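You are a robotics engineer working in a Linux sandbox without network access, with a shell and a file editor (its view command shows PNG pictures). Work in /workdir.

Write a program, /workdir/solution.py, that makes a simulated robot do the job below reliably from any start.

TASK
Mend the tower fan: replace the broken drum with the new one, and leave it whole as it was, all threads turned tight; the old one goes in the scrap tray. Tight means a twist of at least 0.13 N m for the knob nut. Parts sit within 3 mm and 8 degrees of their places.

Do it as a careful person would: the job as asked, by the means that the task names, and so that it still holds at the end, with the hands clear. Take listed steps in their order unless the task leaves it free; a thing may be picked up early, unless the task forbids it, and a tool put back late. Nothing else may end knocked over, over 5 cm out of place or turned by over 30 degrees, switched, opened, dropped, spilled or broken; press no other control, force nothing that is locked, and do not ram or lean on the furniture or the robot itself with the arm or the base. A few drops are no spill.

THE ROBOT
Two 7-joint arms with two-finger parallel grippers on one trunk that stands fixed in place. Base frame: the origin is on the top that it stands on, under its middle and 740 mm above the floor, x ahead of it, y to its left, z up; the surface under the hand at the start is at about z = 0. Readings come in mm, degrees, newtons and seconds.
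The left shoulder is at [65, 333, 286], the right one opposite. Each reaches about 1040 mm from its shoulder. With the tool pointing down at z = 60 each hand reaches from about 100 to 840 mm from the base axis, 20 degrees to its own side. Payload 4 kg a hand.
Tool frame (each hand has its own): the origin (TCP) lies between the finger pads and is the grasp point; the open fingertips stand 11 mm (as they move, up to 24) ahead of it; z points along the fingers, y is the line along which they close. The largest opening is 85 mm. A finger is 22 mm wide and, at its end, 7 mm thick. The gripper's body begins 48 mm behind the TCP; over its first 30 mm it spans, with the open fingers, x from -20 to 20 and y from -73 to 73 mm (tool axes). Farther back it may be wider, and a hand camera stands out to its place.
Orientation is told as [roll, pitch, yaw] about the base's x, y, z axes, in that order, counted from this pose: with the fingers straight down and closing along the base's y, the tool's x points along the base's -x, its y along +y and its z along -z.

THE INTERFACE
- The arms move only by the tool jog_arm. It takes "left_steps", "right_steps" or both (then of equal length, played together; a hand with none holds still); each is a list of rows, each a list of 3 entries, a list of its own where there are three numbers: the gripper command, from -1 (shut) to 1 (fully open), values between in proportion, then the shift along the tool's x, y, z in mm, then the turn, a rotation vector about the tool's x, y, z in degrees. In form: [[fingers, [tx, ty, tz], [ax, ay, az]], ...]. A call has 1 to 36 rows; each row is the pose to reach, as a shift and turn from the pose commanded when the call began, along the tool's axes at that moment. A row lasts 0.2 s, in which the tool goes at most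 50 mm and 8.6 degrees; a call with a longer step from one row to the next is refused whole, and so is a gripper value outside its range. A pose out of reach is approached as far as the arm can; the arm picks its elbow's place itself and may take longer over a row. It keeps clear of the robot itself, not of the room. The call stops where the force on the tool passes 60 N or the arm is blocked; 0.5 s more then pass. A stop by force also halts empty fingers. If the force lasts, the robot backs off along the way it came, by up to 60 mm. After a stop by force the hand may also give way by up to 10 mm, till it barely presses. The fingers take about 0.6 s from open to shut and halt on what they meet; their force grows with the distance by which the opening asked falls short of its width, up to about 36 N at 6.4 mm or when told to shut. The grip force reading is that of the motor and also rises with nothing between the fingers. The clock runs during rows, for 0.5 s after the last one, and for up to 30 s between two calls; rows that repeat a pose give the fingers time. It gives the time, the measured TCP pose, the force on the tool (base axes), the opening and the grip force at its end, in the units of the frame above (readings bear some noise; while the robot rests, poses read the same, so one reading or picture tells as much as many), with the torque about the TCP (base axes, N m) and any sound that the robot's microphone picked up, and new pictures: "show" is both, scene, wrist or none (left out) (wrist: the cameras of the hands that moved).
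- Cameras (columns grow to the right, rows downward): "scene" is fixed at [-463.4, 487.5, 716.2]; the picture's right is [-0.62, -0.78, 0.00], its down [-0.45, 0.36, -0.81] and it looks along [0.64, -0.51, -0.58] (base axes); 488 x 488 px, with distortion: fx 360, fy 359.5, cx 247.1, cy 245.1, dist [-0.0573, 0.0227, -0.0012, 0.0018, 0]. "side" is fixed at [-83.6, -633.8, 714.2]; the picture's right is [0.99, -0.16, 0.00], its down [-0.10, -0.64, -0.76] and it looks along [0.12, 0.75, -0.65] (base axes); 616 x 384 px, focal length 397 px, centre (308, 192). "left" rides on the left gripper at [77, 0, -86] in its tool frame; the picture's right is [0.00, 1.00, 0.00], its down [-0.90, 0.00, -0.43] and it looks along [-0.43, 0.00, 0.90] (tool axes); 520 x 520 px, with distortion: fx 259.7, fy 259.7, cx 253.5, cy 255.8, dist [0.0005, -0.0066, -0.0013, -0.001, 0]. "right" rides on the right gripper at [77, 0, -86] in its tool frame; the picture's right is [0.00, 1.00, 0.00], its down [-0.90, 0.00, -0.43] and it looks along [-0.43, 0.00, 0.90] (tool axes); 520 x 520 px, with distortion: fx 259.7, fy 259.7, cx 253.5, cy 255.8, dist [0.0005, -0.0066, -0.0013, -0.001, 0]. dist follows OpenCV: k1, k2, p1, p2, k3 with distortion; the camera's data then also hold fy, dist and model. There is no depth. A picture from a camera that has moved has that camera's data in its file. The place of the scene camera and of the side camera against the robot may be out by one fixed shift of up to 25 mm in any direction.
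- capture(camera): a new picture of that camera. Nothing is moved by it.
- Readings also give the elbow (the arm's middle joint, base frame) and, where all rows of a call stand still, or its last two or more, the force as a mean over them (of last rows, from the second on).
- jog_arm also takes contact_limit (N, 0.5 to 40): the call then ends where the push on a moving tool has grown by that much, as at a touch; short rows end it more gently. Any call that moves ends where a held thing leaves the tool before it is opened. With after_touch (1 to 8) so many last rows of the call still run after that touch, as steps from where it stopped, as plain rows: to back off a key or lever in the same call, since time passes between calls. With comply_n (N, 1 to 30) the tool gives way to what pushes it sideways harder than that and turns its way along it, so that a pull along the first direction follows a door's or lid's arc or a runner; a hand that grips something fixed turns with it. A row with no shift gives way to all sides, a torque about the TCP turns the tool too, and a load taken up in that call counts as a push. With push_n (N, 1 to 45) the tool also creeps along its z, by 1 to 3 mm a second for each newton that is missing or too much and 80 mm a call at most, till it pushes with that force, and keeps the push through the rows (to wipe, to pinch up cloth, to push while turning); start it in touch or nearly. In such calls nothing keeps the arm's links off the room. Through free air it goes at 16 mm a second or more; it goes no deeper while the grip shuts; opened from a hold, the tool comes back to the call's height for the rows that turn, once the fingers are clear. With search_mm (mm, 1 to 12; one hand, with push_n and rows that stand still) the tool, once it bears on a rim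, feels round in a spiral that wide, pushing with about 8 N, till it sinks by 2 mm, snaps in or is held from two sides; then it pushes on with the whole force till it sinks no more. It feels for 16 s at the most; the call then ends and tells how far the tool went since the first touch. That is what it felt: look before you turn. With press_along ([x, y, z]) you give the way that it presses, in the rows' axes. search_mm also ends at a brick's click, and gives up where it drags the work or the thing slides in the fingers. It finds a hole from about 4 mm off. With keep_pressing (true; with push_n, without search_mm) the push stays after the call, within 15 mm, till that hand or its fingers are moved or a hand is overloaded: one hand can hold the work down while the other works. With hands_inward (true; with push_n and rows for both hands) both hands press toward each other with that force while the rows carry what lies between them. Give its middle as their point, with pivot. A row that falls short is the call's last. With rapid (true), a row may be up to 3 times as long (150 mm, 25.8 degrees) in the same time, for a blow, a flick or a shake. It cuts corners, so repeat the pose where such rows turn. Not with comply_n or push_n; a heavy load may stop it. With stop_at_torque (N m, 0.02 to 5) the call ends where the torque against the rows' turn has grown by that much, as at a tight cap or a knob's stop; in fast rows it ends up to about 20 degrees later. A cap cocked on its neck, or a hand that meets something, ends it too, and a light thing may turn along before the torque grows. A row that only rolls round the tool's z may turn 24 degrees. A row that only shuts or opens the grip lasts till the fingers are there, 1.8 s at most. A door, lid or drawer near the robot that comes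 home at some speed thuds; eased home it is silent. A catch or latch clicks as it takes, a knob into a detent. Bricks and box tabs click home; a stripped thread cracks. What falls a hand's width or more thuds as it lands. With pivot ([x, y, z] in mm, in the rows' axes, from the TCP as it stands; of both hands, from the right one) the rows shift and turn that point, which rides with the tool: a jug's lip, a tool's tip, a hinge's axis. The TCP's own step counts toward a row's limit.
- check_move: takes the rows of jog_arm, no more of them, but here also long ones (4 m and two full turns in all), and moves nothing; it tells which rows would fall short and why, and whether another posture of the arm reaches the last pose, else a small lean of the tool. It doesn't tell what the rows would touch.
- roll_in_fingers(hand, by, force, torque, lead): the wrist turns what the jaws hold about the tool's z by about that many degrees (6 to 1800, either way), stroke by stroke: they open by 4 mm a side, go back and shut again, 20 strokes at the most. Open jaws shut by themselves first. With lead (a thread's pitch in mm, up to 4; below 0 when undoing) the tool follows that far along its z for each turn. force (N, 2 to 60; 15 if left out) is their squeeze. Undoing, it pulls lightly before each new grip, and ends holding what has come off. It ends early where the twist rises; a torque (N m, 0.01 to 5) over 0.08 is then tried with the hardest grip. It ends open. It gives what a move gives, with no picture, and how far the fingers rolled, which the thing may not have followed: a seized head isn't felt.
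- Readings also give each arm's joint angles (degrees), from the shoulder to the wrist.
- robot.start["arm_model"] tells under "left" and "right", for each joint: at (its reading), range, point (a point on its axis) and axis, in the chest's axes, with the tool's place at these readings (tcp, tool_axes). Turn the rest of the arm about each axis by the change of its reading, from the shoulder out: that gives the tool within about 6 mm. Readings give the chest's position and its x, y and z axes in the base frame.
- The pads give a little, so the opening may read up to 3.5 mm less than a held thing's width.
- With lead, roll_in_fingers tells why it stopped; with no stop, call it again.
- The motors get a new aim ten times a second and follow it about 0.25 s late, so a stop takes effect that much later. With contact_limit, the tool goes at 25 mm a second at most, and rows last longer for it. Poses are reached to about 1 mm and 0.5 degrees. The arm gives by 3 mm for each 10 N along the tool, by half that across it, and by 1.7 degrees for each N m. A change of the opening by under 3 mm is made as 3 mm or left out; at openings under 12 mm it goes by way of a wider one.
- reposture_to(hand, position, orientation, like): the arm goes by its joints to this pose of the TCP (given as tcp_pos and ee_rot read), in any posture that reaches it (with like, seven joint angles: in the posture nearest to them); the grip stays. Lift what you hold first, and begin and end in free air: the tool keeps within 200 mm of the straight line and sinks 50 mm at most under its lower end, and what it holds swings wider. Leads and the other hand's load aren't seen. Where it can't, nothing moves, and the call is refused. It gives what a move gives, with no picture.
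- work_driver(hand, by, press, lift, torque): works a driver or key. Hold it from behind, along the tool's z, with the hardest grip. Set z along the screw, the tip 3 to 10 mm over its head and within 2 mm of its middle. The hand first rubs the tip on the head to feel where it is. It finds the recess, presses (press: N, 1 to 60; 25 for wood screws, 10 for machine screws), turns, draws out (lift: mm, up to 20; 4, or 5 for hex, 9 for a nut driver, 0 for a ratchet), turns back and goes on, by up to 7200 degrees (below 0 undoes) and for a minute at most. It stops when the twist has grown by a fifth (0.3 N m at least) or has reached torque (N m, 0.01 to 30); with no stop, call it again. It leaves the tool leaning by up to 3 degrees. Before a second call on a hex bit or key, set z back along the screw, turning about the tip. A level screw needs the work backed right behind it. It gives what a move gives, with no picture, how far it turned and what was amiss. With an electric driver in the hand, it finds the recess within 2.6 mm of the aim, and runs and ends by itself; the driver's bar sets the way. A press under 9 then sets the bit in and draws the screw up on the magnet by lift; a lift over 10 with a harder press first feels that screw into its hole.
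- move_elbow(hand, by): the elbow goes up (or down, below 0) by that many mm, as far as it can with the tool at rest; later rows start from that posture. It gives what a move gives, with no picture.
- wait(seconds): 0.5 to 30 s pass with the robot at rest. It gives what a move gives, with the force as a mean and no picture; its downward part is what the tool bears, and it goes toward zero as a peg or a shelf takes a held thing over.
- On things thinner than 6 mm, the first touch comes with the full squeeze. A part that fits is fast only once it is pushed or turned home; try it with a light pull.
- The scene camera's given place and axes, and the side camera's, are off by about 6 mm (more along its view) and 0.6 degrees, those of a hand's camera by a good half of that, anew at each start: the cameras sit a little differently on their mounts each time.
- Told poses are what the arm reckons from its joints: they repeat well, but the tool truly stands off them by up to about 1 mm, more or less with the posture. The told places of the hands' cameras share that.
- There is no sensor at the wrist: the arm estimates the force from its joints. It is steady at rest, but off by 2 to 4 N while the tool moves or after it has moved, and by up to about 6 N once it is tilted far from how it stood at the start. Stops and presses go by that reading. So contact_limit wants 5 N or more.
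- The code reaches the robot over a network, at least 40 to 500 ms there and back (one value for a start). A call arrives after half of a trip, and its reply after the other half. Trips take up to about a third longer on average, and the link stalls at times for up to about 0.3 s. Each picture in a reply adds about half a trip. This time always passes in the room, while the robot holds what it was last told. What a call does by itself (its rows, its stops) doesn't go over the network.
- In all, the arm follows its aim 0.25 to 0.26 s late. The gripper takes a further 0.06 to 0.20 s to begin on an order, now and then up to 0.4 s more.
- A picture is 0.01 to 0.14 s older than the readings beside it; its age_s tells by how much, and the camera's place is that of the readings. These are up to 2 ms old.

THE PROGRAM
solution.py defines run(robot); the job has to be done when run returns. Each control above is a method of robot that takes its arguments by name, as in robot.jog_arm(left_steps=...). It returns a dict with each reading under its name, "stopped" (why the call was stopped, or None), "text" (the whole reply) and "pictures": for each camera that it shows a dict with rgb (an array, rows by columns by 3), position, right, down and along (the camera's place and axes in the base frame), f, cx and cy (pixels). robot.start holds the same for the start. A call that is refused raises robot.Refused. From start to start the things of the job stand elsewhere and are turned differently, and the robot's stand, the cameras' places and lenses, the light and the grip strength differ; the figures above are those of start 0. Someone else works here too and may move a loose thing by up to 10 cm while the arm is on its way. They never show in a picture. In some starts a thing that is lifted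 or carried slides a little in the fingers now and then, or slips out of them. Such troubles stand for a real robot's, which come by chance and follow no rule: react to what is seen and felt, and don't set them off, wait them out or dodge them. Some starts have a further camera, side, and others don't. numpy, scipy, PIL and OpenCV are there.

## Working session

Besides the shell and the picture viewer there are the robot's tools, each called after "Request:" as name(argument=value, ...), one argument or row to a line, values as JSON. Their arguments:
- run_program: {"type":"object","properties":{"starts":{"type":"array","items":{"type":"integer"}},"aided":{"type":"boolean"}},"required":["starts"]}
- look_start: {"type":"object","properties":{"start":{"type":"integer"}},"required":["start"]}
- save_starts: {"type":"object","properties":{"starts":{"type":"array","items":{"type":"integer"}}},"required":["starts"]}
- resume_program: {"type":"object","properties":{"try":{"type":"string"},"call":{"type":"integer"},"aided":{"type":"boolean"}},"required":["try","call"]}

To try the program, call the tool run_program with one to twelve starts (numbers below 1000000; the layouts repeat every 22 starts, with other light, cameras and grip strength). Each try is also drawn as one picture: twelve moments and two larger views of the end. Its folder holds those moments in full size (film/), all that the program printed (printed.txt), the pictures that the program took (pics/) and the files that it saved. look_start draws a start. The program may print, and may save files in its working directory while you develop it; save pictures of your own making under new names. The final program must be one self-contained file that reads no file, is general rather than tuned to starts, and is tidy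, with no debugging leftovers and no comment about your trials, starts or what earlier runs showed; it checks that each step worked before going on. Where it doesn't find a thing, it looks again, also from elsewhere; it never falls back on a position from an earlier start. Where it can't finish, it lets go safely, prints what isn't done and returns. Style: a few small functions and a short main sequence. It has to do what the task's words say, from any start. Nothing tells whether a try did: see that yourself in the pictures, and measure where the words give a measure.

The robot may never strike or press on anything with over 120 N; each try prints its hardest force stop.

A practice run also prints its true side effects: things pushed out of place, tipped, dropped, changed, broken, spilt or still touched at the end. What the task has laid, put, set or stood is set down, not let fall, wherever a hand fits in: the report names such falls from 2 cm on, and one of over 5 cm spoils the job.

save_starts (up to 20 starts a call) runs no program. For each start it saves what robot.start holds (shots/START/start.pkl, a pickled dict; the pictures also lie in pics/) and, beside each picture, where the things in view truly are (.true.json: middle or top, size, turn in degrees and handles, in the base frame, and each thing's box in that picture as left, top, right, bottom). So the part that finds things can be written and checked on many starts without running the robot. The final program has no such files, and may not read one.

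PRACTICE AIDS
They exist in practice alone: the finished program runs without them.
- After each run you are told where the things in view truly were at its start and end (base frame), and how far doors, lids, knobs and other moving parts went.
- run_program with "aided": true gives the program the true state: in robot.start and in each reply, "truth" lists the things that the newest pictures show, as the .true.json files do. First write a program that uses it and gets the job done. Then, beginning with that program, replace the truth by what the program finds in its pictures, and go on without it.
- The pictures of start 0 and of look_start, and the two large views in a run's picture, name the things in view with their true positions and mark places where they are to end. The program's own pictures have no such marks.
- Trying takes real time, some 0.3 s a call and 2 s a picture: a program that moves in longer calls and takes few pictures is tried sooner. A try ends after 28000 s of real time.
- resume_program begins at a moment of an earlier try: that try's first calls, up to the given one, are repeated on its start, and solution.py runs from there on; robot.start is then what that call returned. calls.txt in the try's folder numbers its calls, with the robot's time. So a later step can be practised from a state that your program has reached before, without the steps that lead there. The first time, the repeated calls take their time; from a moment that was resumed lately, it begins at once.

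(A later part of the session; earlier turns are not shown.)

```bash
cd /workdir && W=190 dev/lg 030 105 253 372 | cut -c1-190
```

```text
 458.2 #253 fit [('knob nut','[226.8,67.7,167.7] y15.1 t0.4',0.9)] 
 458.2 #253 = watch_slide knob nut [226.8,67.7,167] y15.1 t0.4 inhand [0.6,-0.2,27.5] y-60.1 t0.4 TRUE [226,70] z167.0 y-31.0 t0
 458.2 #253 fit [('fan','[227,69.9,0] y-5.0 t0.0',0.71)] 
 458.2 #253 = weigh fan 0.59
 458.2 #253 = sight fan True [227,69.9,0] y-5.0 t0.0 TRUE [227,71] z0.0 y-96.0 t0
 458.2 #253 > fit_on right 
 459.5 #254 jog_ r 1 ([-1.3,-1.2,13.2],[0,0,0]) -> [226.1,70.9,181.6] [-0.1,-0.1,135] F [-0.4,-0.8,1.5] Tz -0.07 w 31.7 
 460.3 #255 jog_ r 1 ([0.3,0.2,3.5],[0,0,0]) -> [226.3,70.7,178.1] [-0.6,-0.2,134.9] F [0,-1.3,1.1] Tz -0.1 w 31.7 
 461.1 #256 jog_ r 1 ([0.1,0.1,0],[-0,0,-0]) -> [226.3,70.7,178.2] [-0.6,-0.2,134.9] F [-0.2,-1.8,1.2] Tz -0.05 w 31.7 
 462.0 #257 jog_ r 1 ([0.1,0.1,0.1],[-0,0,-0]) -> [226.9,70,178.2] [-0.6,-0.2,134.9] F [-1.2,-0.8,1.8] Tz -0.05 w 31.7 
 463.4 #258 jog_ r 3 {'contact_limit': 7} ([0.3,-0.2,12.6],[0,-0,0]) -> [227.2,70.1,171.9] [-0.6,-0.2,134.9] F [-1.9,1.6,2.3] Tz 0.04 w 31.7 STOP stopped in row 3 (right hand): the force on 
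 463.4 #258 = lower knob nut 0.4
 465.2 #259 jog_ r 4 {'push_n': 9,'stop_at_torque': 0.3} ([0,0,0],[0,0,43]) -> [226.9,70,171.8] [-0.6,-0.5,92.1] F [-1.7,-4.1,7.4] Tz 0.01 w 31.7 
 466.0 #260 jog_ r 1 ([-0,-0,-5.9],[0,0,0]) -> [226.7,69.7,171.9] [-0.5,-0.5,92.2] F [0,-1.8,-3.4] Tz 0.05 w 31.7 
 467.7 #261 jog_ r 1 ([0,0,0],[0,0,0]) -> [226.5,69.9,171.7] [-0.5,-0.5,92.2] F [-0.3,-1.5,-0.1] Tz 0.08 w 45.5 
 473.1 #262 jog_ r 24 ([0,0,0],[0,0,-300]) -> [226.5,70,174.5] [0.3,-0.4,32.5] F [1.3,1.4,-0.1] Tz -0.18 w 45.5 
 474.0 #263 jog_ r 1 ([-0.4,-0.4,2.9],[0,0,-0]) -> [227.5,70.1,171] [-0.4,0.1,32.2] F [-0.1,-0.6,2.2] Tz 0.04 w 45.5 
 475.7 #264 jog_ r 1 ([0,0,0],[0,0,0]) -> [227,70.5,171.4] [-0.3,0,32.3] F [-0.9,1.2,2.2] Tz -0.04 w 31.7 
 484.9 #265 jog_ r 24 {'push_n': 9,'stop_at_torque': 0.3} ([0,0,0],[0,0,300]) -> [227.2,70.6,170.5] [-0.1,-0.2,92.2] F [-1.5,-0.2,9.8] Tz -0.04 w 31.7 
 485.8 #266 jog_ r 1 ([-0,-0,-5.9],[0,-0,-0]) -> [227.2,70.3,170.6] [-0.1,-0.2,92.2] F [1,0.6,-2.3] Tz -0.03 w 31.7 
 487.4 #267 jog_ r 1 ([0,0,0],[0,0,0]) -> [227.3,70.4,170.7] [-0.2,-0.1,92.1] F [-0.4,-0.2,1.3] Tz -0.03 w 45.5 
 492.9 #268 jog_ r 24 ([0,0,0],[0,0,-300]) -> [227.3,70.1,173] [0.1,0,32.6] F [1.1,0,2.1] Tz -0.12 w 45.5 
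 493.8 #269 jog_ r 1 ([0.4,-0.1,2.1],[0,0,-0]) -> [227.2,70.1,170.7] [-0.5,-0.1,32.4] F [-0.5,-0.4,0.9] Tz -0.14 w 45.5 
 495.3 #270 jog_ r 1 ([0,0,0],[0,0,0]) -> [227,70.3,170.7] [-0.4,-0.1,32.4] F [-0.8,1.5,-0.2] Tz -0.15 w 32.0 
 498.4 #271 jog_ r 24 {'push_n': 9,'stop_at_torque': 0.3} ([0,0,0],[0,0,300]) -> [227,70.1,170.6] [-0.4,-0.3,-24.1] F [-1.9,0.5,3.4] Tz 0.04 w 32.0 STOP stopped in row 6 (right hand): the to
 500.0 #272 jog_ r 1 ([-0,-0,-1],[-0,0,0]) -> [227.1,69.6,170.8] [-0.4,-0.3,-24.1] F [-2,0.1,0.2] Tz 0.02 w 32.0 
 502.0 #273 jog_ r 1 ([0,0,0],[0,0,0]) -> [227.4,70.2,171.2] [-0.4,-0.3,-24.1] F [-0.6,-1.1,1.4] Tz 0.07 w 45.2 
 503.6 #274 jog_ r 5 ([0,0,0],[0,0,-56]) -> [227.6,69.7,171] [-0.2,0.1,32.5] F [-0.5,1.1,1.9] Tz -0.07 w 45.2 
 504.4 #275 jog_ r 1 ([0.2,0.1,0.8],[-0,-0,-0]) -> [227.3,69.8,171.1] [-0.3,0,32.2] F [-0.5,1.1,2] Tz -0.08 w 45.2 
 506.2 #276 jog_ r 1 ([0,0,0],[0,0,0]) -> [227.3,69.6,170.4] [-0.3,0,32.2] F [0.3,-0.8,0.1] Tz 0.06 w 31.1 
 507.4 #277 jog_ r 3 {'push_n': 11} ([0,0,0],[0,0,0]) -> [227.2,69.7,170.4] [-0.3,-0.1,32.3] F [0.1,-3.2,10.8] Tz 0.07 w 31.1 
 508.3 #278 jog_ r 1 {'push_n': 11} ([0,0,0],[0,0,4]) -> [227.2,69.6,170.3] [-0.2,-0.2,28.3] F [0.2,-4.1,13] Tz -0.18 w 31.1 
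 509.1 #279 jog_ r 1 {'push_n': 11} ([0,0,0],[0,0,4]) -> [227.2,69.6,170.3] [-0.2,-0.3,24.5] F [1.1,-4.2,12.6] Tz 0.05 w 31.1 
 510.0 #280 jog_ r 1 {'push_n': 11} ([0,0,0],[0,0,4]) -> [227.2,69.6,170.2] [-0.2,-0.1,20.3] F [0.8,-3.2,9.9] Tz -0.11 w 31.1 
 510.8 #281 jog_ r 1 {'push_n': 11} ([0,0,0],[0,0,4]) -> [227.2,69.5,170.3] [-0.1,-0.2,16.6] F [0.3,-2.5,10.3] Tz -0.05 w 31.1 
 511.7 #282 jog_ r 1 {'push_n': 11} ([0,0,0],[0,0,4]) -> [227.1,69.5,170.2] [-0.1,-0.3,12.3] F [-0.5,-1,8.7] Tz -0.03 w 31.1 
 512.5 #283 jog_ r 1 {'push_n': 11} ([0,0,0],[0,0,4]) -> [227.1,69.5,170.2] [-0.2,-0.3,8.5] F [1.1,-3.9,11] Tz -0.14 w 31.1 
 513.4 #284 jog_ r 1 {'push_n': 11} ([0,0,0],[0,0,4]) -> [227.1,69.5,170.1] [-0.1,-0.3,4.6] F [2,-5.2,12.7] Tz -0.05 w 31.1 
 513.4 #284 = holds False undone 1733
 524.5 #285 jog_ r 21 {'push_n': 9,'stop_at_torque': 0.3} ([0,0,0],[0,0,272]) -> [226.6,70.1,169.2] [0,0,92.1] F [-1.3,-2.6,9.8] Tz 0.05 w 31.1 
 526.1 #286 jog_ r 1 ([0,0,-5.9],[0,0,0]) -> [226.9,70,171.9] [0,0.1,92.1] F [-0.3,-0.1,-2.7] Tz 0.05 w 31.1 
 528.1 #287 jog_ r 1 ([0,0,0],[0,0,0]) -> [227.2,70.5,171.2] [0,0.1,92.1] F [-1.2,-0.4,0.8] Tz 0.11 w 45.5 
 533.7 #288 jog_ r 24 ([0,0,0],[0,0,-300]) -> [226.6,69.5,171.3] [-0.1,-0.1,31.9] F [-1.3,-1,1.7] Tz -0.07 w 45.5 
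 534.5 #289 jog_ r 1 ([-0.2,-0.2,1.8],[-0,0,0]) -> [227.2,70.1,169.8] [0,-0.1,32] F [-1,-1.2,2.1] Tz -0.1 w 45.5 
 535.6 #290 jog_ r 1 ([0,0,0],[0,0,0]) -> [227.2,69.9,169.8] [-0.1,-0.1,32] F [0,-1.8,2.2] Tz -0.1 w 32.0 
 546.5 #291 jog_ r 24 {'push_n': 9,'stop_at_torque': 0.3} ([0,0,0],[0,0,300]) -> [227,70,169] [-0.2,-0.1,92] F [-2.7,-1.9,10.7] Tz -0.15 w 32.0 
 547.3 #292 jog_ r 1 ([-0,-0,-5.9],[-0,-0,-0]) -> [226.9,69.9,169.1] [-0.3,-0.1,92.1] F [-1.7,1.3,-2.2] Tz -0.14 w 32.0 
 548.8 #293 jog_ r 1 ([0,0,0],[0,0,0]) -> [226.7,69.9,169.2] [-0.3,-0.1,92] F [0.1,1.1,0.7] Tz -0.16 w 45.2 
 554.2 #294 jog_ r 24 ([0,0,0],[0,0,-300]) -> [227.7,70,171.4] [-0.1,-0.2,32.6] F [-0.2,-0.1,0.7] Tz -0.09 w 45.2 
 555.1 #295 jog_ r 1 ([0.5,0.2,2.3],[-0,0,-0]) -> [226.2,69.5,168.3] [0.1,0.3,32.5] F [-0.3,-0.3,0.9] Tz -0.02 w 45.2 
 556.9 #296 jog_ r 1 ([0,0,0],[0,0,0]) -> [226.5,69.4,168.5] [0.1,0.2,32.5] F [0.7,0.1,0.9] Tz -0.01 w 32.0 
 566.1 #297 jog_ r 24 {'push_n': 9,'stop_at_torque': 0.3} ([0,0,0],[0,0,300]) -> [226.7,69.3,167.6] [0.1,0,92.1] F [-1.1,-0.2,9.6] Tz 0.04 w 32.0 
 567.7 #298 jog_ r 1 ([-0,0,-5.9],[0,0,0]) -> [226.4,70.4,170] [0.1,0.1,92.2] F [-0.7,-0.2,-1.3] Tz -0.05 w 32.0 
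 569.7 #299 jog_ r 1 ([0,0,0],[0,0,0]) -> [226.5,70.3,169.6] [0.2,0.1,92.2] F [-0.5,-1.2,0.6] Tz 0.02 w 45.5 
 575.1 #300 jog_ r 24 ([0,0,0],[0,0,-300]) -> [226.7,70.4,170.3] [0,0.1,32.5] F [-0.1,-1.9,1.5] Tz -0.1 w 45.5 
 576.0 #301 jog_ r 1 ([-0.2,-0.5,1.9],[-0,-0,-0]) -> [227.2,69.6,167.9] [0.1,0.2,32.2] F [-2.3,0.9,2.4] Tz 0.1 w 45.5 
 577.2 #302 jog_ r 1 ([0,0,0],[0,0,0]) -> [226.8,70.1,168.1] [0.1,0.2,32.6] F [-2.4,-0.5,2.2] Tz 0.1 w 31.7 
 585.8 #303 jog_ r 24 {'push_n': 9,'stop_at_torque': 0.3} ([0,0,0],[0,0,300]) -> [227.3,69.8,166.6] [0.1,-0.3,92.1] F [-1,-0.3,8.1] Tz 0.08 w 31.7 
 587.4 #304 jog_ r 1 ([-0,0,-5.9],[-0,-0,-0]) -> [227.3,70.5,169.3] [0,-0.2,92.3] F [0.4,-0.7,0] Tz -0.05 w 31.1 
 589.3 #305 jog_ r 1 ([0,0,0],[0,0,0]) -> [226.6,68.9,168.4] [0.1,-0.2,92.2] F [0.7,0.4,0.4] Tz -0.13 w 45.5 
 594.7 #306 jog_ r 24 ([0,0,0],[0,0,-300]) -> [226.8,69.8,169.1] [0,0.1,32.4] F [-0.2,1.7,2.1] Tz 0.07 w 45.5 
 595.5 #307 jog_ r 1 ([-0.4,0.2,1.7],[0,0,-0]) -> [227.7,69.7,167.7] [0.1,0.1,32.3] F [-1,-0.7,0.6] Tz 0.07 w 45.5 
 597.3 #308 jog_ r 1 ([0,0,0],[0,0,0]) -> [226.8,70.2,166.8] [0,0.1,32.4] F [0.2,0.4,1.8] Tz -0.07 w 32.0 
 607.1 #309 jog_ r 24 {'push_n': 9,'stop_at_torque': 0.3} ([0,0,0],[0,0,300]) -> [227.4,69.8,165.3] [0.1,-0.1,92.4] F [-1.8,-0.9,9.1] Tz 0.11 w 32.0 
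 608.9 #310 jog_ r 1 ([-0,0,-5.9],[-0,-0,-0]) -> [227.8,70.2,167.9] [0.1,-0.1,92] F [-0.4,-0.7,0.5] Tz 0.12 w 32.0 
 610.7 #311 jog_ r 1 ([0,0,0],[0,0,0]) -> [226.9,69.5,166.6] [0.1,-0.1,92] F [2.3,1.7,2.6] Tz 0.03 w 44.8 
 616.2 #312 jog_ r 24 ([0,0,0],[0,0,-300]) -> [227.2,69.8,167.1] [0.2,-0.1,32.3] F [-1.2,-0.7,0.8] Tz -0.08 w 45.2 
 617.0 #313 jog_ r 1 ([0.1,0.2,0.8],[0,0,-0]) -> [227.3,69.9,166] [-0.3,-0.2,32.1] F [-0.1,0.6,0.1] Tz -0.1 w 45.2 
 618.6 #314 jog_ r 1 ([0,0,0],[0,0,0]) -> [227,70.5,166.5] [-0.3,0.2,32.1] F [-0.5,1.5,2.6] Tz -0.22 w 32.0 
 619.8 #315 jog_ r 17 {'push_n': 9,'stop_at_torque': 0.3} ([0,0,0],[0,0,220]) -> [226.7,71,166.2] [-0.3,0.1,19.7] F [-1.8,-1.1,1.5] Tz 0.18 w 32.0 STOP stopped in row 2 (right hand): the tor
 621.4 #316 jog_ r 1 ([0,-0,-1],[0,-0,-0]) -> [227.1,70.6,166.5] [-0.4,0.2,19.6] F [-0.2,1.8,-1.5] Tz 0.2 w 32.0 
 623.2 #317 jog_ r 1 ([0,0,0],[0,0,0]) -> [227.1,70.9,167.3] [-0.4,0.2,19.6] F [-0.4,-0.1,0.4] Tz -0.02 w 46.1 
 624.1 #318 jog_ r 1 ([0,0,0],[0,0,-13]) -> [227.5,70.9,167.7] [-0.3,0.2,32.2] F [1.1,-0.1,1.7] Tz -0.06 w 46.1 
 624.9 #319 jog_ r 1 ([0.6,-0.8,1.1],[-0,-0,0]) -> [227.2,69.9,166.3] [-0.3,0.1,32] F [1.3,-0.3,2] Tz 0.11 w 46.1 
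 626.0 #320 jog_ r 1 ([0,0,0],[0,0,0]) -> [227.5,69.4,166.2] [0.1,0.2,32] F [0.5,-1.5,0.8] Tz 0.04 w 31.7 
 627.2 #321 jog_ r 3 {'push_n': 11} ([0,0,0],[0,0,0]) -> [227.5,69.6,166.1] [-0.1,0.1,32] F [0.8,-5.2,11.5] Tz 0.06 w 31.7 
 628.1 #322 jog_ r 1 {'push_n': 11} ([0,0,0],[0,0,4]) -> [227.4,69.7,165.9] [-0.3,-0.1,28.1] F [0.8,-3.5,10.2] Tz -0.09 w 31.7 
 628.9 #323 jog_ r 1 {'push_n': 11} ([0,0,0],[0,0,4]) -> [227.4,69.7,165.7] [-0.2,-0.2,24.1] F [1.2,-3.5,12.4] Tz -0.05 w 31.7 
 629.7 #324 jog_ r 1 {'push_n': 11} ([0,0,0],[0,0,4]) -> [227.4,69.7,165.6] [-0.1,-0.2,20.4] F [2,-1.5,11.4] Tz -0.12 w 31.7 
 630.6 #325 jog_ r 1 {'push_n': 11} ([0,0,0],[0,0,4]) -> [227.4,69.8,165.6] [-0.1,-0.3,16.2] F [0.1,-2,8.6] Tz -0.03 w 31.7 
 631.4 #326 jog_ r 1 {'push_n': 11} ([0,0,0],[0,0,4]) -> [227.4,69.9,165.5] [-0.2,-0.2,12.4] F [0.1,-3.9,12.5] Tz -0.02 w 31.7 
 632.3 #327 jog_ r 1 {'push_n': 11} ([0,0,0],[0,0,4]) -> [227.4,69.9,165.5] [0,-0.2,8.3] F [0.4,-3.8,10.5] Tz -0.06 w 31.7 
 633.1 #328 jog_ r 1 {'push_n': 11} ([0,0,0],[0,0,4]) -> [227.3,69.9,165.4] [0,-0.3,4.1] F [0.1,-3.6,11.6] Tz 0.05 w 31.7 
 633.1 #328 = holds False undone 219
 638.4 #329 jog_ r 14 {'push_n': 9,'stop_at_torque': 0.3} ([0,0,0],[0,0,179]) -> [228.1,70,164.9] [0,0.3,-175.3] F [2.1,-2.1,7.4] Tz -0.02 w 31.7 
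 641.6 #330 jog_ r 16 {'push_n': np.int64(11),'stop_at_torque': 0.3} ([0,0,0],[0,0,92]) -> [227.5,69.7,164.2] [-0.2,0,124.7] F [0.1,-0.1,2.5] Tz -0.14 w 31.1 STOP stopped in row 11 (right ha
 643.2 #331 jog_ r 1 ([0,-0,-1],[-0,0,0]) -> [227.3,69.2,164.3] [-0.1,0.1,124.9] F [0.8,0.8,1.2] Tz 0.03 w 31.1 
 645.0 #332 jog_ r 1 ([0,0,0],[0,0,0]) -> [227.8,70.1,164.9] [-0.1,0,124.9] F [1.4,1,1.7] Tz -0.13 w 45.5 
 649.8 #333 jog_ r 21 ([0,0,0],[0,0,-268]) -> [227.9,69.7,165.1] [0.3,-0.2,32.5] F [-0.6,0.3,-0.1] Tz -0.02 w 45.5 
 650.6 #334 jog_ r 1 ([0.4,0.5,-0.6],[0,0,-0]) -> [227.2,70.3,166.4] [0.1,0.3,32.2] F [0.9,-1.1,0.2] Tz -0.07 w 45.5 
 651.7 #335 jog_ r 1 ([0,0,0],[0,0,0]) -> [227.7,69.6,165.9] [0.1,0.2,32.2] F [1.8,-0.9,0.6] Tz -0.04 w 31.7 
 652.9 #336 jog_ r 3 {'push_n': 11} ([0,0,0],[0,0,0]) -> [227.6,69.8,165.9] [-0.1,0.2,32.2] F [1.3,-4.5,11.6] Tz -0.06 w 31.7 
 653.8 #337 jog_ r 1 {'push_n': 11} ([0,0,0],[0,0,4]) -> [227.5,69.7,165.7] [-0.3,0,29] F [2.8,-6.8,12.5] Tz 0.06 w 31.7 
 654.6 #338 jog_ r 1 {'push_n': 11} ([0,0,0],[0,0,4]) -> [227.4,69.8,165.6] [-0.4,0,24.9] F [-0.6,-2.9,10.1] Tz 0.05 w 31.7 
 655.4 #339 jog_ r 1 {'push_n': 11} ([0,0,0],[0,0,4]) -> [227.4,69.4,165.3] [0,-0.1,21] F [-0.5,-5.1,9.7] Tz 0.15 w 31.7 
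 656.3 #340 jog_ r 1 {'push_n': 11} ([0,0,0],[0,0,4]) -> [227.5,69.6,164.6] [-0.2,-0.3,16.6] F [1.9,-4.8,11.6] Tz 0.1 w 32.0 
 657.1 #341 jog_ r 1 {'push_n': 11} ([0,0,0],[0,0,4]) -> [227.9,69.8,163.9] [-0.4,0,12.8] F [2,-3.2,7.9] Tz 0.16 w 32.0 
 658.0 #342 jog_ r 1 {'push_n': 11} ([0,0,0],[0,0,4]) -> [227.9,69.9,163.3] [-0.3,0,8.8] F [2.4,-3.5,10.2] Tz 0.06 w 31.7 
 658.8 #343 jog_ r 1 {'push_n': 11} ([0,0,0],[0,0,4]) -> [228.1,69.8,162.9] [-0.3,-0.1,5] F [0.7,-4.6,11.4] Tz 0.19 w 31.7 
 658.8 #343 = holds False undone -47
 664.3 #344 jog_ r 27 {'push_n': np.int64(11),'stop_at_torque': 0.3} ([0,0,0],[0,0,160]) -> [225.5,71.1,161.8] [0.1,-0.1,-86.5] F [0.2,-1.6,1.8] Tz 0.03 w 31.7 STOP stopped in row 16 (right 
 665.9 #345 jog_ r 1 ([-0,0,-1],[-0,0,0]) -> [225.5,70.9,162.1] [0,-0.2,-86.3] F [0.4,0.1,1.2] Tz 0.16 w 31.7 
 667.9 #346 jog_ r 1 ([0,0,0],[0,0,0]) -> [226.1,71.2,162.5] [0,-0.2,-86.3] F [1.1,1.2,1.1] Tz 0.04 w 45.5 
 670.5 #347 jog_ r 10 ([0,0,0],[0,0,-119]) -> [225.7,71.5,162.6] [0.2,-0.1,32.6] F [-1.1,0,0.1] Tz -0.12 w 46.1 
 671.4 #348 jog_ r 1 ([-0.5,-1.8,-2.9],[-0,0,-0]) -> [226.7,70.3,165.7] [0.2,-0.1,32.3] F [-0.2,0.7,-0.5] Tz -0.01 w 46.1 
 672.9 #349 jog_ r 1 ([0,0,0],[0,0,0]) -> [226.3,72.1,167.3] [0.3,0,32.4] F [-3.5,2.5,0.7] Tz -0.02 w 31.7 
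 674.2 #350 jog_ r 3 {'push_n': 11} ([0,0,0],[0,0,0]) -> [224.9,72.9,166.4] [0.3,-0.2,32.4] F [-3.9,1.4,11.8] Tz -0.02 w 31.7 
 675.0 #351 jog_ r 1 {'push_n': 11} ([0,0,0],[0,0,4]) -> [225.4,73.3,166.1] [0.2,-0.2,29.3] F [-2.6,0.6,9.9] Tz 0.1 w 31.7 
 675.8 #352 jog_ r 1 {'push_n': 11} ([0,0,0],[0,0,4]) -> [227.1,74.3,165.8] [0.4,-0.7,24.7] F [-1.4,5.7,8.5] Tz -0.08 w 31.7 
 676.7 #353 jog_ r 1 {'push_n': 11} ([0,0,0],[0,0,4]) -> [228.1,74.9,165.4] [0.4,-0.5,20.6] F [-0.9,6.2,9.4] Tz 0.05 w 31.7 
 677.5 #354 jog_ r 1 {'push_n': 11} ([0,0,0],[0,0,4]) -> [227.7,74.5,165.3] [0.6,-0.7,17.1] F [0.2,4.6,11.6] Tz 0.27 w 31.7 
 678.4 #355 jog_ r 1 {'push_n': 11} ([0,0,0],[0,0,4]) -> [228.6,74.6,165.1] [0.6,-0.5,12.8] F [0.5,5,10.9] Tz 0.12 w 32.0 
 679.2 #356 jog_ r 1 {'push_n': 11} ([0,0,0],[0,0,4]) -> [227.7,74.6,164.9] [0.9,-0.7,8.8] F [-0.3,6,9.2] Tz 0.03 w 32.0 
 680.2 #357 jog_ r 1 {'push_n': 11} ([0,0,0],[0,0,4]) -> [227.8,74.5,164.7] [1,-0.5,4.8] F [0.7,6.7,11.9] Tz 0.07 w 32.0 
 680.2 #357 = holds False undone -166
 682.8 #358 jog_ r 27 {'push_n': np.int64(11),'stop_at_torque': 0.3} ([0,0,0],[0,0,160]) -> [228.5,76.7,164.1] [1.3,-0.2,-18.4] F [-1.7,-0.2,2.3] Tz -0.1 w 31.7 STOP stopped in row 5 (right 
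 684.4 #359 jog_ r 1 ([-0,0,-1],[-0,-0,0]) -> [228.3,75.8,164.2] [1.3,-0.1,-18.4] F [-1.4,-0.2,1.8] Tz -0.12 w 31.7 
 686.1 #360 jog_ r 1 ([0,0,0],[0,0,0]) -> [228.1,76.1,164.9] [1.3,-0.1,-18.4] F [1.5,-0.1,-0.5] Tz -0.05 w 45.5 
 687.6 #361 jog_ r 4 ([0,0,0],[0,0,-51]) -> [228.8,76.1,164.9] [0.8,-1.2,32.6] F [0.5,0.6,1.9] Tz -0.08 w 45.5 
 688.4 #362 jog_ r 1 ([4.5,-4.5,-0.9],[1,1,-0]) -> [226.6,70.3,166.1] [0.1,-0.4,32.3] F [-0.1,2.9,-0.8] Tz -0.08 w 45.5 
 689.7 #363 jog_ r 1 ([0,0,0],[0,0,0]) -> [226.4,69.7,166.6] [-0.1,0,32.7] F [-3.7,-3.5,3.1] Tz 0.08 w 0.0 
 690.9 #364 jog_ r 1 ([0,0,0],[0,0,0]) -> [226.9,69.9,165.8] [0,-0.2,32.4] F [1,-0.3,1.4] Tz -0.01 w 55.3 
 692.2 #365 jog_ r 3 ([-0,-0.1,-69.8],[-0,-0,0]) -> [226.7,69.6,235.3] [0.1,-0.3,32.3] F [-0.2,-0.8,0.6] Tz 0.0 w 55.3 
 692.2 #365 ! TROUBLE in holds the fingers missed the knob nut
 692.2 #365 > take_stock
 692.2 #365 > screw_on
 692.2 #365 > approach right knob nut 
 692.2 #365 = route right 1 rows to [67,433,235,145,0] cost [0.3] z [235]
 694.7 #367 jog_ r 1 ([-0.4,-0,0.2],[0,0,0]) -> [226.8,69.8,235.6] [0,-0.2,32.3] F [-0.6,-1.1,0.5] Tz 0.06 w 55.3 
 696.6 #368 move r 0 {'by': 250} -> [226.8,70.3,235.5] [0.1,-0.2,32.3] F [0.2,0,0.6] Tz 0.02 w 55.3 ['right hand out of reach,approached as far as the arm can: row 1']
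 696.6 #369 fit [('fan','[224.4,68.2,0] y-18.2 t0.0',0.11)] 
 696.6 #369 = weigh fan 0.00
 696.6 #369 fit [('fan','[241.7,77.5,0] y42.4 t0.0',0.72)] 
 696.6 #369 = weigh fan 0.55
 696.6 #369 = sight fan True [241.7,77.5,0] y-47.6 t0.0 TRUE [242,79] z0.0 y-139.0 t0
 696.6 #369 ! TROUBLE in approach the fan isn't where it was
 696.6 #369 > take_stock
 696.6 #369 = choose_worker right [-89,211]
 696.6 #369 > screw_on
 696.6 #369 > approach right knob nut 
 696.6 #369 = route right 1 rows to [66,446,236,145,0] cost [0.3] z [236]
 705.4 #371 jog_ r 1 ([-16.4,-1.8,0.1],[0,0,1]) -> [242.1,77.2,235.6] [0,0.3,31] F [0.1,-0.9,2] Tz 0.14 w 55.3 
 706.8 #372 move r 0 {'by': 250} -> [242,77.4,235.5] [0,0.3,31] F [1,0.7,0.6] Tz 0.04 w 55.3 ['right hand out of reach,approached as far as the arm can: row 1']
```

```bash
cd /workdir && cat dev/src/b_move.py; sed -n 1,60p dev/src/a_see.py; cat dev/kn; cat dev/t17.py
```

```text
# ---------------------------------------------------------------- the bench

def disc(cells):
    return cv2.getStructuringElement(cv2.MORPH_ELLIPSE, (cells, cells))


def depth_in(mask):
    """How far each 10 mm cell lies inside the mask (below 0: outside)."""
    inner, outer = (cv2.distanceTransform(np.uint8(m), cv2.DIST_L2, 5) for m in (mask, ~mask))
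    return 10 * np.clip(inner - outer, -100, 100)


class Bench:
    """What the pictures have shown of the bench top and of the room, in 10 mm cells."""

    def __init__(self, indoors):
        line = np.arange(-1200, 1201, 10)
        self.cells = np.stack(np.meshgrid(line, line, [0]), -1)[:, :, 0]
        self.bare = np.zeros(self.cells.shape[:2], bool)
        self.indoors = np.zeros_like(self.bare)
        self.indoors[self.index(np.array(indoors))] = True

    def index(self, points):
        cell = np.clip(np.round(points[..., :2] / 10).astype(int) + 120, 0, 240)
        return cell[..., 1], cell[..., 0]

    def add(self, view, exact):
        """Note the green in a view. Only a hand's camera is exact enough to call a cell bare."""
        green = np.uint8(view.shows("green", view.project(self.cells)) > 0.8)
        _, patches, stats, _ = cv2.connectedComponentsWithStats(cv2.morphologyEx(green, cv2.MORPH_OPEN, disc(3)))
        green = (patches > 0) & (stats[patches, cv2.CC_STAT_AREA] > 150)
        self.bare |= green & exact
        self.indoors |= cv2.erode(np.uint8(green), disc(3 if exact else 7)) > 0
        hull = cv2.convexHull(cv2.findNonZero(np.uint8(self.indoors)))
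        self.room = depth_in(cv2.fillConvexPoly(np.zeros(green.shape, np.uint8), hull, 1) > 0)

    def open_ground(self, posts):
        """Distance from what is neither bare bench nor one of the known posts."""
        unknown = np.uint8(~self.bare)
        for x, y, radius, _ in posts:
            cv2.circle(unknown, (round(x / 10) + 120, round(y / 10) + 120), round(radius / 10) + 2, 0, -1)
        return depth_in(cv2.morphologyEx(unknown, cv2.MORPH_OPEN, disc(7)) == 0)


# ---------------------------------------------------------------- the arms

class Arm:
    """One arm with its gripper and camera."""

    def __init__(self, robot, name):
        self.robot, self.name = robot, name
        base = robot.start["arm_model"][name]["point"][0]
        self.shoulder = np.add(robot.start["chest position"], (base[0], base[1], 0))
        self.mount = None               # correction of the camera's told place
        self.opening = 85               # what the fingers are told
        self.held = self.in_hand = None
        self.bias = 0                   # by how much the held part looks higher than it is
        self.dead_ends = []             # poses that it failed to get to
        self.read(robot.start)
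        self.aim = self.pose            # the pose last commanded, from which rows count

    def read(self, reply):
        def own(key):
            return np.array(reply[f"{self.name}_{key}"])

        turn = Rotation.from_euler("xyz", own("ee_rot"), degrees=True).as_rotvec(degrees=True)
        self.pose = nudge(np.r_[own("tcp_pos"), turn]) @ tool((0, 0, 0), 180)
        self.elbow, self.joints, self.width = own("elbow"), own("joint angles"), own("width")
        self.force, self.torque = own("force"), own("wrist_torque")
        return reply["stopped"]

    def rows(self, poses):
        steps = inv(self.aim) @ poses
        turns = Rotation.from_matrix(steps[:, :3, :3]).as_rotvec(degrees=True)
        for before, turn in zip(turns, turns[1:]):
            if norm(turn - before) > 180:
                turn *= 1 - 360 / norm(turn)
        return [self.row(step[:3, 3], turn) for step, turn in zip(steps, turns)]

    def row(self, shift=(0, 0, 0), turn=(0, 0, 0)):
        return [self.opening / 42.5 - 1, [float(v) for v in shift], [float(v) for v in turn]]

    def jog(self, rows, **options):
        """Run the rows; gives why they were stopped, if they were."""
        stopped = self.read(self.robot.jog_arm(**{f"{self.name}_steps": rows}, show="none", **options))
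        self.aim = self.aim @ nudge(np.r_[rows[-1][1], rows[-1][2]])
        _, shift, turn = self.rows(self.pose[None])[0]
        if stopped or "push_n" in options:
            self.aim = self.pose @ frame((0, 0, 0 if stopped else GIVE * options["push_n"]))
        else:       # a small miss is the servos' play, a large one an error of the reckoning
            miss = max(norm(shift) / 2.5, norm(turn) / 1.5)
            self.aim = self.aim @ nudge(np.r_[shift, turn] * np.clip(miss, 0.25, 1))
        if self.held and self.width < 2 * self.held.radius - 8:
            part, self.held = self.held, None
            part.pose, part.lost = self.pose @ self.in_hand, True
            raise Trouble(f"the {part.name} has slipped out of the fingers")
        return stopped

    def reaches(self, poses):
        reply = self.robot.check_move(**{f"{self.name}_steps": self.rows(poses)})
        return "fall short" not in reply["text"]

    def line(self, target, stride=30, **options):
        """Go straight to the target."""
        _, shift, turn = self.rows(target[None])[0]
        count = int(max(norm(shift) / stride, norm(turn) / 8)) + 1
        shares = np.linspace(0, 1, min(count, 36) + 1)[1:, None]
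        return self.jog([self.row(*both) for both in zip(shares * shift, shares * turn)], **options)

    def settle(self, target, within=0.5):
        """Go to a target close by, and take out what the servos leave."""
        for _ in range(3):
            self.line(target)
            if norm(self.pose[:3, 3] - target[:3, 3]) < within:
                break

    def grip(self, opening):
        self.opening = min(opening, 85)
        return self.jog([self.row()])

    def roll(self, angle, stride=13, **options):
        """Turn the upright tool counterclockwise, seen from above."""
        shares = np.linspace(0, 1, int(abs(angle) / stride) + 2)[1:]
        return self.jog([self.row(turn=(0, 0, -angle * share)) for share in shares], **options)

    def height_over(self, place):
        """How high the held part is over a place."""
        return (self.pose @ self.in_hand)[2, 3] - place[2, 3]

    def raise_elbow(self):
        self.read(self.robot.move_elbow(hand=self.name, by=250))
        self.aim = self.pose

    def polar(self, poses):
        """Azimuth and distance from the shoulder, height, heading against the azimuth, pitch."""
        out = poses[..., :2, 3] - self.shoulder[:2]
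        heading = wrap(bearing(poses[..., :3, 1]) + 90 - bearing(out))
        pitch = np.degrees(np.arctan2(poses[..., 2, 0], -poses[..., 2, 2]))
        return np.stack([bearing(out), norm(out, axis=-1), poses[..., 2, 3], heading, pitch], -1)

    def now(self):
        """The tool's polar values, with the heading on the side to which the wrist is rolled."""
        values, rolled = self.polar(self.pose), self.joints[6] * (-1 if self.name == "left" else 1)
        values[3] = rolled + wrap(values[3] - rolled)
        return values

    def effort(self, poses):
        """A small cost for the way to each pose; a large one for a wrist flip, or close to a dead end."""
        start, ends = self.now(), self.polar(poses)
        flips = self.posture(self.from_polar(np.linspace(start + 0 * ends, ends, 12)))[2].min(0) < 0
        change = abs(ends - start)
        cost = change @ (1 / 100, 1 / 500, 0, 1 / 300, 0) + 5 * (flips & (change[..., 4] > 55))
        for pose in self.dead_ends:
            cost += 20 * shortfall(norm((poses - pose)[..., :3, :] * (100, 100, 100, 1), axis=(-2, -1)), 120)
        return cost

    def from_polar(self, values):
        azimuth, distance, z, heading, pitch = np.moveaxis(values, -1, 0)
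        a = np.radians(azimuth)
        pos = np.stack([self.shoulder[0] + distance * np.cos(a), self.shoulder[1] + distance * np.sin(a), z], -1)
        return tool(pos, azimuth + heading, pitch)

    def posture(self, poses):
        """With the elbow up: its place, the upper arm's lean, and the play left in the joints."""
        wrist = poses[..., :3, 3] - WRIST * poses[..., :3, 2]
        span = wrist - self.shoulder
        reach, level = norm(span, axis=-1), norm(span[..., :2], axis=-1)
        spread = (UPPER_ARM ** 2 + reach ** 2 - FOREARM ** 2) / (2 * UPPER_ARM * reach)
        lean = np.arctan2(level, span[..., 2]) - np.arccos(np.clip(spread, -1, 1))
        out = np.sin(lean) / level
        upper = np.stack([span[..., 0] * out, span[..., 1] * out, np.cos(lean)], -1)
        elbow = self.shoulder + UPPER_ARM * upper
        forearm = ((wrist - elbow)[..., None, :] @ poses[..., :3, :3])[..., 0, :] / FOREARM
        bend = np.degrees(np.arccos(np.clip(forearm[..., 2], -1, 1)))
        inward = bearing(span) * -np.sign(self.shoulder[1])
        twist = wrap(bearing(poses[..., :2, 3] - self.shoulder[:2]) - bearing(span))
        play = [115 - inward, 60 - abs(twist),                          # the shoulder
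                (reach - 252) / 2, (726 - reach) / 2,                   # the elbow
                113 - bend, bend - 15, 168 - abs(bearing(forearm))]     # the wrist
        return elbow, np.degrees(lean), np.min(play, 0)

    def spheres(self, poses, opening, elbow):
        """Centres and radii of spheres that cover the arm and what it holds."""
        finger = (opening / 2 + 4, 8, 13), (opening / 2 + 6, -14, 15), (opening / 4 + 32, -42, 22), (54, -80, 20)
        hand = [(0, side * y, z, r) for y, z, r in finger for side in (-1, 1)]
        hand += [(84, 0, -95, 23), (-45, 0, -98, 27), (58, 25, -158, 22), (58, -25, -158, 22)]
        if self.held:
            radius, height = self.held.radius, self.held.height
            levels = np.linspace(0.7 * radius, height, 1 + int(height / 40))
            hand += [(*(self.in_hand @ (0, 0, z, 1))[:3], radius) for z in levels]
        hand = np.array(hand + [(0, 0, z, 44) for z in (-105, -155, -205, -255)] + [(0, 0, -WRIST, 55)])
        centres = carried(poses, hand[:, :3])
        wrist, elbow = centres[..., -1:, :], elbow[..., None, :]
        shares = np.array([[0.25], [0.5], [0.75]])
        links = [wrist + shares * (elbow - wrist), elbow, elbow + shares[:2] * (self.shoulder - elbow)]
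        return np.concatenate([centres] + links, -2), np.r_[hand[:, 3], 48, 48, 48, 60, 50, 50]


def shortfall(value, margin):
    return np.clip(1 - value / margin, 0, 3) ** 2


def barrier(value, margin):
    """A cost that grows as the value falls under the margin, and blocks once it is below 0."""
    return 4 * shortfall(value, margin) + (value < 0) * (BLOCKED - value)


def gaps(centres, radii, others, other_radii):
    """The least gap between each set of spheres and the other spheres."""
    squares = (centres ** 2).sum(-1)[..., None] + (others ** 2).sum(-1) - 2 * centres @ others.T
    return ((np.sqrt(abs(squares)) - other_radii).min(-1) - radii).min(-1)


class Room:
    """Both arms, what stands round them, and the moves that keep clear of it."""

    def __init__(self, robot, things):
        self.robot, self.things = robot, things
        self.arms = [Arm(robot, "left"), Arm(robot, "right")]
        self.chance = np.random.default_rng(0)
        pictures = robot.start["pictures"]
        self.cameras = list(pictures)
        known = [p["position"] for p in pictures.values()] + [arm.shoulder for arm in self.arms]
        self.bench = Bench(known + [arm.pose[:3, 3] for arm in self.arms])
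        self.first_views = [self.note(name, picture) for name, picture in pictures.items()]

    def note(self, camera, picture):
        mounts = {arm.name: arm.mount for arm in self.arms}
        view = View(picture, mounts.get(camera))
        self.bench.add(view, camera in mounts)
        return view

    def look(self, camera):
        return self.note(camera, self.robot.capture(camera=camera)["pictures"][camera])

    def other(self, arm):
        return self.arms[arm is self.arms[0]]

    def posts(self, skip=()):
        """Upright cylinders (x, y, radius, top) round the robot's stand and the things."""
        posts = [(0, 0, 52, 45), (42, 0, 36, 105), (-15, 0, 36, 105), (-78, 0, 38, 115)]
        posts += [(*arm.shoulder[:2], 48, 300) for arm in self.arms]
        for thing in self.things:
            if not thing.lost and thing not in skip:
                points = carried(thing.pose, thing.points)
                middle = points[:, :2].mean(0)
                posts.append((*middle, norm(points[:, :2] - middle, axis=1).max(), points[:, 2].max()))
                if thing.name == "fan":
                    posts.append((*middle, 5, ROD_TOP))
        return np.array(posts)

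    def room_to_spare(self, arm, centres, radii, skip, other_stays):
        """The least gap from each set of spheres to the posts and to the robot itself."""
        posts, other = self.posts(skip), self.other(arm)
        beside = np.hypot(centres[..., :1] - posts[:, 0], centres[..., 1:2] - posts[:, 1]) - posts[:, 2]
        above = centres[..., 2:] - posts[:, 3]
        to_post = np.hypot(np.maximum(beside, 0), np.maximum(above, 0)) + np.minimum(np.maximum(beside, above), 0)
        body = [(20 - h / 4, 0, h, 26) for h in range(120, 900, 40)] + [(*a.shoulder, 60) for a in self.arms]
        body = np.array(body + [(*other.shoulder[:2], h, 50) for h in (350, 410)])
        gap = np.minimum((to_post.min(-1) - radii).min(-1), gaps(centres, radii, body[:, :3], body[:, 3]))
        if other_stays:
            return np.minimum(gap, gaps(centres, radii, *other.spheres(other.pose, other.width, other.elbow)) - 10)
        over_shoulder = other.shoulder + np.outer((180, 260, 340), (0, 0, 1))
        return np.minimum(gap, np.maximum(gaps(centres, radii, over_shoulder, 75), 8))

    def cost(self, arm, poses, opening, skip=(), en_route=False):
        """How tight and awkward each tool pose is; en route, the other arm stays as it stands."""
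        elbow, lean, play = arm.posture(poses)
        centres, radii = arm.spheres(poses, opening, elbow)
        z, cells = centres[..., 2], self.bench.index(centres)
        floor = (z - radii)[..., 4:12].min(-1) + 15
        if en_route:
            lowest = carried(poses @ arm.in_hand, arm.held.points[::4])[..., 2] if arm.held else z[..., :2] - 16
            floor = np.minimum(floor, lowest.min(-1) - 12)
        gap = np.minimum(floor, self.room_to_spare(arm, centres, radii, [*skip, arm.held], en_route))

        ground = self.bench.open_ground(self.posts())[cells]
        sheer = np.maximum(ground, z - 275) - radii
        sloped = np.maximum(sheer, (z - 70 + 1.7 * ground) / 2 - radii).min(-1)
        wall = (self.bench.room[cells] - radii)[..., :-3]
        aloft = (poses[..., 2, 3] / 450) ** 2 + shortfall(ground[..., :2].min(-1), 60) / 4 if arm.held else 0
        return (barrier(gap - 3, 35) + barrier(play, 10) + shortfall(lean, 12) + 4 * shortfall(wall.min(-1), 30)
                + (3 if en_route else 1) * shortfall(sheer.min(-1), 45) + 3 * shortfall(sloped, 30)
                + BLOCKED * (sloped < -25) + aloft)

    def route(self, arm, target):
        """Poses, one a row, along the best of many paths by way of two points."""
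        start, end = arm.now(), arm.polar(target)

        def trace(vias, count):
            corners = np.concatenate([0 * vias[:, :1] + start, vias, 0 * vias[:, :1] + end], 1)
            shares = np.linspace(0, 1, count, endpoint=False)[:, None]
            values = corners[:, :3, None] + shares * np.diff(corners, axis=1)[:, :, None]
            values = np.concatenate([values.reshape(len(vias), -1, 5), corners[:, 3:]], 1)
            poses = arm.from_polar(values)
            shift = norm(np.diff(poses[..., :3, 3], axis=1), axis=-1)
            turn = np.hypot(np.diff(values[..., 0] + values[..., 3]), np.diff(values[..., 4]))
            return values, np.maximum(shift / 36, turn / 7.5)

        shares = np.sort(self.chance.uniform(-0.3, 1.3, (120, 2, 5)).clip(0, 1), 1)
        shares[0] = [[1 / 3], [2 / 3]]
        vias = start + shares * (end - start)
        vias[30:, :, 1:3] += self.chance.uniform((-40, 0), (120, 220), (90, 1, 2))
        for spread in np.linspace(2, 0, 10):
            values, rows = trace(vias, 9)
            costs = self.cost(arm, arm.from_polar(values), max(arm.width, arm.opening), en_route=True)
            best = vias[((2 * (costs[:, 1:] + costs[:, :-1]) + 1) * rows).sum(1).argmin()]
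            steps = self.chance.normal(0, (10, 35, 45, 25, 8), (40, 2, 5)) * (self.chance.random((40, 2, 5)) < 0.4)
            vias = np.array([best, *(best + spread * steps)])
        (values,), (rows,) = trace(vias[:1], 30)
        done = np.r_[0, np.cumsum(rows)]
        stops = np.linspace(0, done[-1], int(done[-1]) + 2)[1:]
        return arm.from_polar(np.stack([np.interp(stops, done, column) for column in values.T], 1))

    def follow(self, arm, poses, then):
        """Go along the poses, leg by leg; False if they, or the poses in then, can't be reached."""
        costs = self.cost(arm, np.array([arm.pose, *poses]), max(arm.width, arm.opening), en_route=True)
        if costs.max() >= max(BLOCKED, costs[0] + 5):
            return False
        longest = 22 if np.ptp(poses[:, 2, 2]) < 0.3 else 12        # rows tilt the tool from the leg's start
        legs = np.array_split(poses, 1 + (len(poses) - 1) // longest)
        for leg in legs:
            if not arm.reaches(np.array([*leg[::-3][::-1], *(then if leg is legs[-1] else ())])):
                return False
            stopped = arm.jog(arm.rows(leg))
            if stopped or norm(arm.pose[:3, 3] - leg[-1, :3, 3]) > 15:
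                arm.dead_ends += [poses[-1], *then]
                raise Trouble(f"the {arm.name} hand was held up: {stopped}")
        return True

    def travel(self, arm, target, then=()):
        """Go to the target through free air, if the poses in then can be reached from it."""
        for attempt in range(4):
            if self.follow(arm, self.route(arm, target), then):
                break
            if attempt == 1:
                arm.raise_elbow()
        else:
            arm.dead_ends += [target, *then]
            raise NoWay(f"the {arm.name} hand finds no way")
        elbow, lean, _ = arm.posture(arm.pose)
        if norm(elbow - arm.elbow) > 70 and lean * np.sign(arm.joints[1]) > 6:
            arm.raise_elbow()

    def go(self, arm, target, then=()):
        """Travel, after the other arm has made way as far as it can."""
        other = self.other(arm)
        poses = np.array([*arm.from_polar(np.linspace(arm.now(), arm.polar(target), 6)), *then])
        centres, radii = arm.spheres(poses, 85, arm.posture(poses)[0])
        if gaps(centres, radii, *other.spheres(other.pose, other.width, other.elbow)).min() < 50:
            with suppress(NoWay):
                self.stand_by(other, [(swept, radii) for swept in centres])
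        self.travel(arm, target, then)

    def stand_by(self, arm, sweep=()):
        """Take the arm to the nearest easy pose up in the air, away from the other's sweep."""
        choices = np.stack(np.meshgrid(np.arange(-130, 131, 10), (380, 450, 540), (320, 390),
                                       (-135, -90, 0, 90, 135), 0), -1).reshape(-1, 5)
        poses = arm.from_polar(choices)
        ways = arm.from_polar(np.linspace(arm.now(), choices, 6)[1:])
        costs = self.cost(arm, ways, arm.width, en_route=True)
        cost = np.where(costs[-1] < BLOCKED, costs[-1], np.inf) + costs.max(0) / 8 + 1.5 * arm.effort(poses)
        if sweep:
            own = arm.spheres(poses, arm.width, arm.posture(poses)[0])
            spare = np.array([gaps(*own, *spheres) for spheres in sweep])
            cost += 12 * shortfall(spare.min(0), 130) + barrier(spare[5:].min(0) - 20, 30)
        if norm(poses[cost.argmin(), :3, 3] - arm.pose[:3, 3]) > 10:
            self.travel(arm, poses[cost.argmin()])

    def free_roll(self, arm, skip):
        """How far the upright tool can roll where it stands: clockwise (below 0), counterclockwise."""
        turns = np.outer((-1, 1), np.arange(0, 331, 5))
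        costs = self.cost(arm, arm.pose @ frame(yaw=-turns), 85, skip, en_route=True)
        return turns[:, 1] * np.cumprod(costs[:, 1:] < costs[:, :1] + 4, 1).sum(1)

    def get_ready(self, arm):
        """Roll the wrist off the end of its range; bring the elbow up, with the shoulder kept on its side."""
        heading = arm.now()[3]
        if abs(heading) > 155:
            arm.roll(150 * np.sign(heading) - heading)
        if norm(arm.posture(arm.pose)[0] - arm.elbow) > 50:
            poses = arm.from_polar(arm.now() + np.arange(-150, 151, 10)[:, None] * (0, 1, 0, 0, 0))
            sided = shortfall(arm.posture(poses)[1] * np.sign(arm.joints[1]), 9)
            wall = shortfall(self.bench.room[self.bench.index(poses[:, :3, 3])] - 80, 40) * (np.arange(31) > 15)
            arm.line(poses[(sided + 3 * wall + apart(poses, arm.pose) / 1000).argmin()])
            arm.raise_elbow()
"""Mend the tower fan: take it apart, swap the broken drum for the new one, and put it together.

Lengths are in mm and angles in degrees. A pose is a 4 x 4 matrix in the base frame.
"""
from contextlib import suppress

import cv2
import numpy as np
from numpy.linalg import inv, norm
from scipy.optimize import least_squares
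from scipy.spatial.transform import Rotation

OUTLINE = 120       # points sought along an outline
ROD_TOP = 148       # height of the tip of the fan's rod
KNOB_SEAT = 138     # height of the tight knob nut
THREAD = 2160       # the turn that takes it from the start of its thread to its seat, at 1 mm a turn
SNUG = 150          # within this turn of its seat the knob nut may be stiff
FIRM = 26           # the push (N) that keeps the fan from turning while the knob nut is broken loose
GENTLE = 11         # the push while it is tightened; under more, the fingers would slide down on to the plate
TIGHT = 0.27        # the twist (N m) that counts as tight: 0.13 and the noise of its reading
HOME = 2.4          # a part that stands less than this over its seat is home
SEEN = 0.25         # the score from which a view counts as showing a thing
TRUST = 0.15        # the benefit of the doubt for the place where it was last seen
ATTEMPTS = 6        # how often a step is tried
UPPER_ARM, FOREARM, WRIST = 420.8, 314.3, 309.5
GIVE = 0.55         # how far the aim lies beyond the tool for each newton of push
BLOCKED = 100       # the cost from which a pose is impossible
HOVER = 70          # from how far back the hand looks at what it is about to take
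HEADINGS = np.arange(0, 360, 10)


class Trouble(Exception):
    """A step did not work."""


class NoWay(Trouble):
    """A hand finds no free way to where it should go."""


# ---------------------------------------------------------------- geometry

def frame(pos=(0, 0, 0), yaw=0.0, pitch=0.0):
    """Pose(s) at pos whose x axis is raised by pitch and then turned about the vertical by yaw."""
    x, y, z, a, b = np.broadcast_arrays(*np.moveaxis(np.asarray(pos, float), -1, 0),
                                        np.radians(yaw), np.radians(pitch))
    ca, sa, cb, sb, o = np.cos(a), np.sin(a), np.cos(b), np.sin(b), 0 * a
    cells = [ca * cb, -sa, -ca * sb, x, sa * cb, ca, -sa * sb, y, sb, o, cb, z, o, o, o, o + 1]
    return np.stack(cells, -1).reshape(x.shape + (4, 4))


def tool(pos, heading, pitch=0.0):
    """Tool pose(s), fingers down: the camera stands out toward heading, and pitch raises it."""
    return frame(pos, heading, pitch) @ np.diag([1.0, -1.0, -1.0, 1.0])


def nudge(step):
    """The pose of a shift and a rotation vector."""
    pose = frame(step[:3])
    pose[:3, :3] = Rotation.from_rotvec(step[3:], degrees=True).as_matrix()
    return pose
#!/bin/bash
awk -v a=$3 -v b=$4 '{n=substr($2,2)+0; if(n>=a&&n<=b)print}' runs/$1_start$2/log.txt | grep -E "jog_|holds" | sed -E 's/.*#([0-9]+) +jog_ . ([0-9]+) (\{[^}]*\})? *\((\[[^]]*\]), \[[^,]*,[^,]*,([^]]*)\]\) -> \[[^,]*,[^,]*,([^]]*)\] \[[^,]*,[^,]*,([^]]*)\] F \[[^,]*,[^,]*,([^]]*)\] Tz ([^ ]*) w ([^ ]*) q \[[^]]*\] *(STOP)?.*/#\1 n\2 \3 turn\5 z\6 yaw\7 Fz\8 T \9/; s/stop_at_torque/sat/; s/ cpu.*//'
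import sys,glob,json,re
for d in sorted(glob.glob('runs/%s_start*'%sys.argv[1])):
    steps={}
    for l in open(d+'/log.txt'):
        m=re.match(r'\s*[\d.]+ #(\d+) > (unscrew|bring .*|screw_on|scrap|find_key|fit_on)',l)
        if m: steps[int(m[1])]=m[2]
    last=None; out=[]
    for f in sorted(glob.glob(d+'/truth_*.json')):
        n=int(f[-8:-5]); t={x['name']:x for x in json.load(open(f))}.get('tower fan foot')
        if not t: continue
        if last and (abs((t['yaw']-last[1]['yaw']+180)%360-180)>=3 or max(abs(a-b) for a,b in zip(t['centre'],last[1]['centre']))>=3):
            out.append('%s #%d-%d %+d (%d,%d)'%([v for k,v in sorted(steps.items()) if k<n][-1][:14],last[0],n,(t['yaw']-last[1]['yaw']+180)%360-180,t['centre'][0]-last[1]['centre'][0],t['centre'][1]-last[1]['centre'][1]))
        last=(n,t)
    print(d[-7:],out)
```

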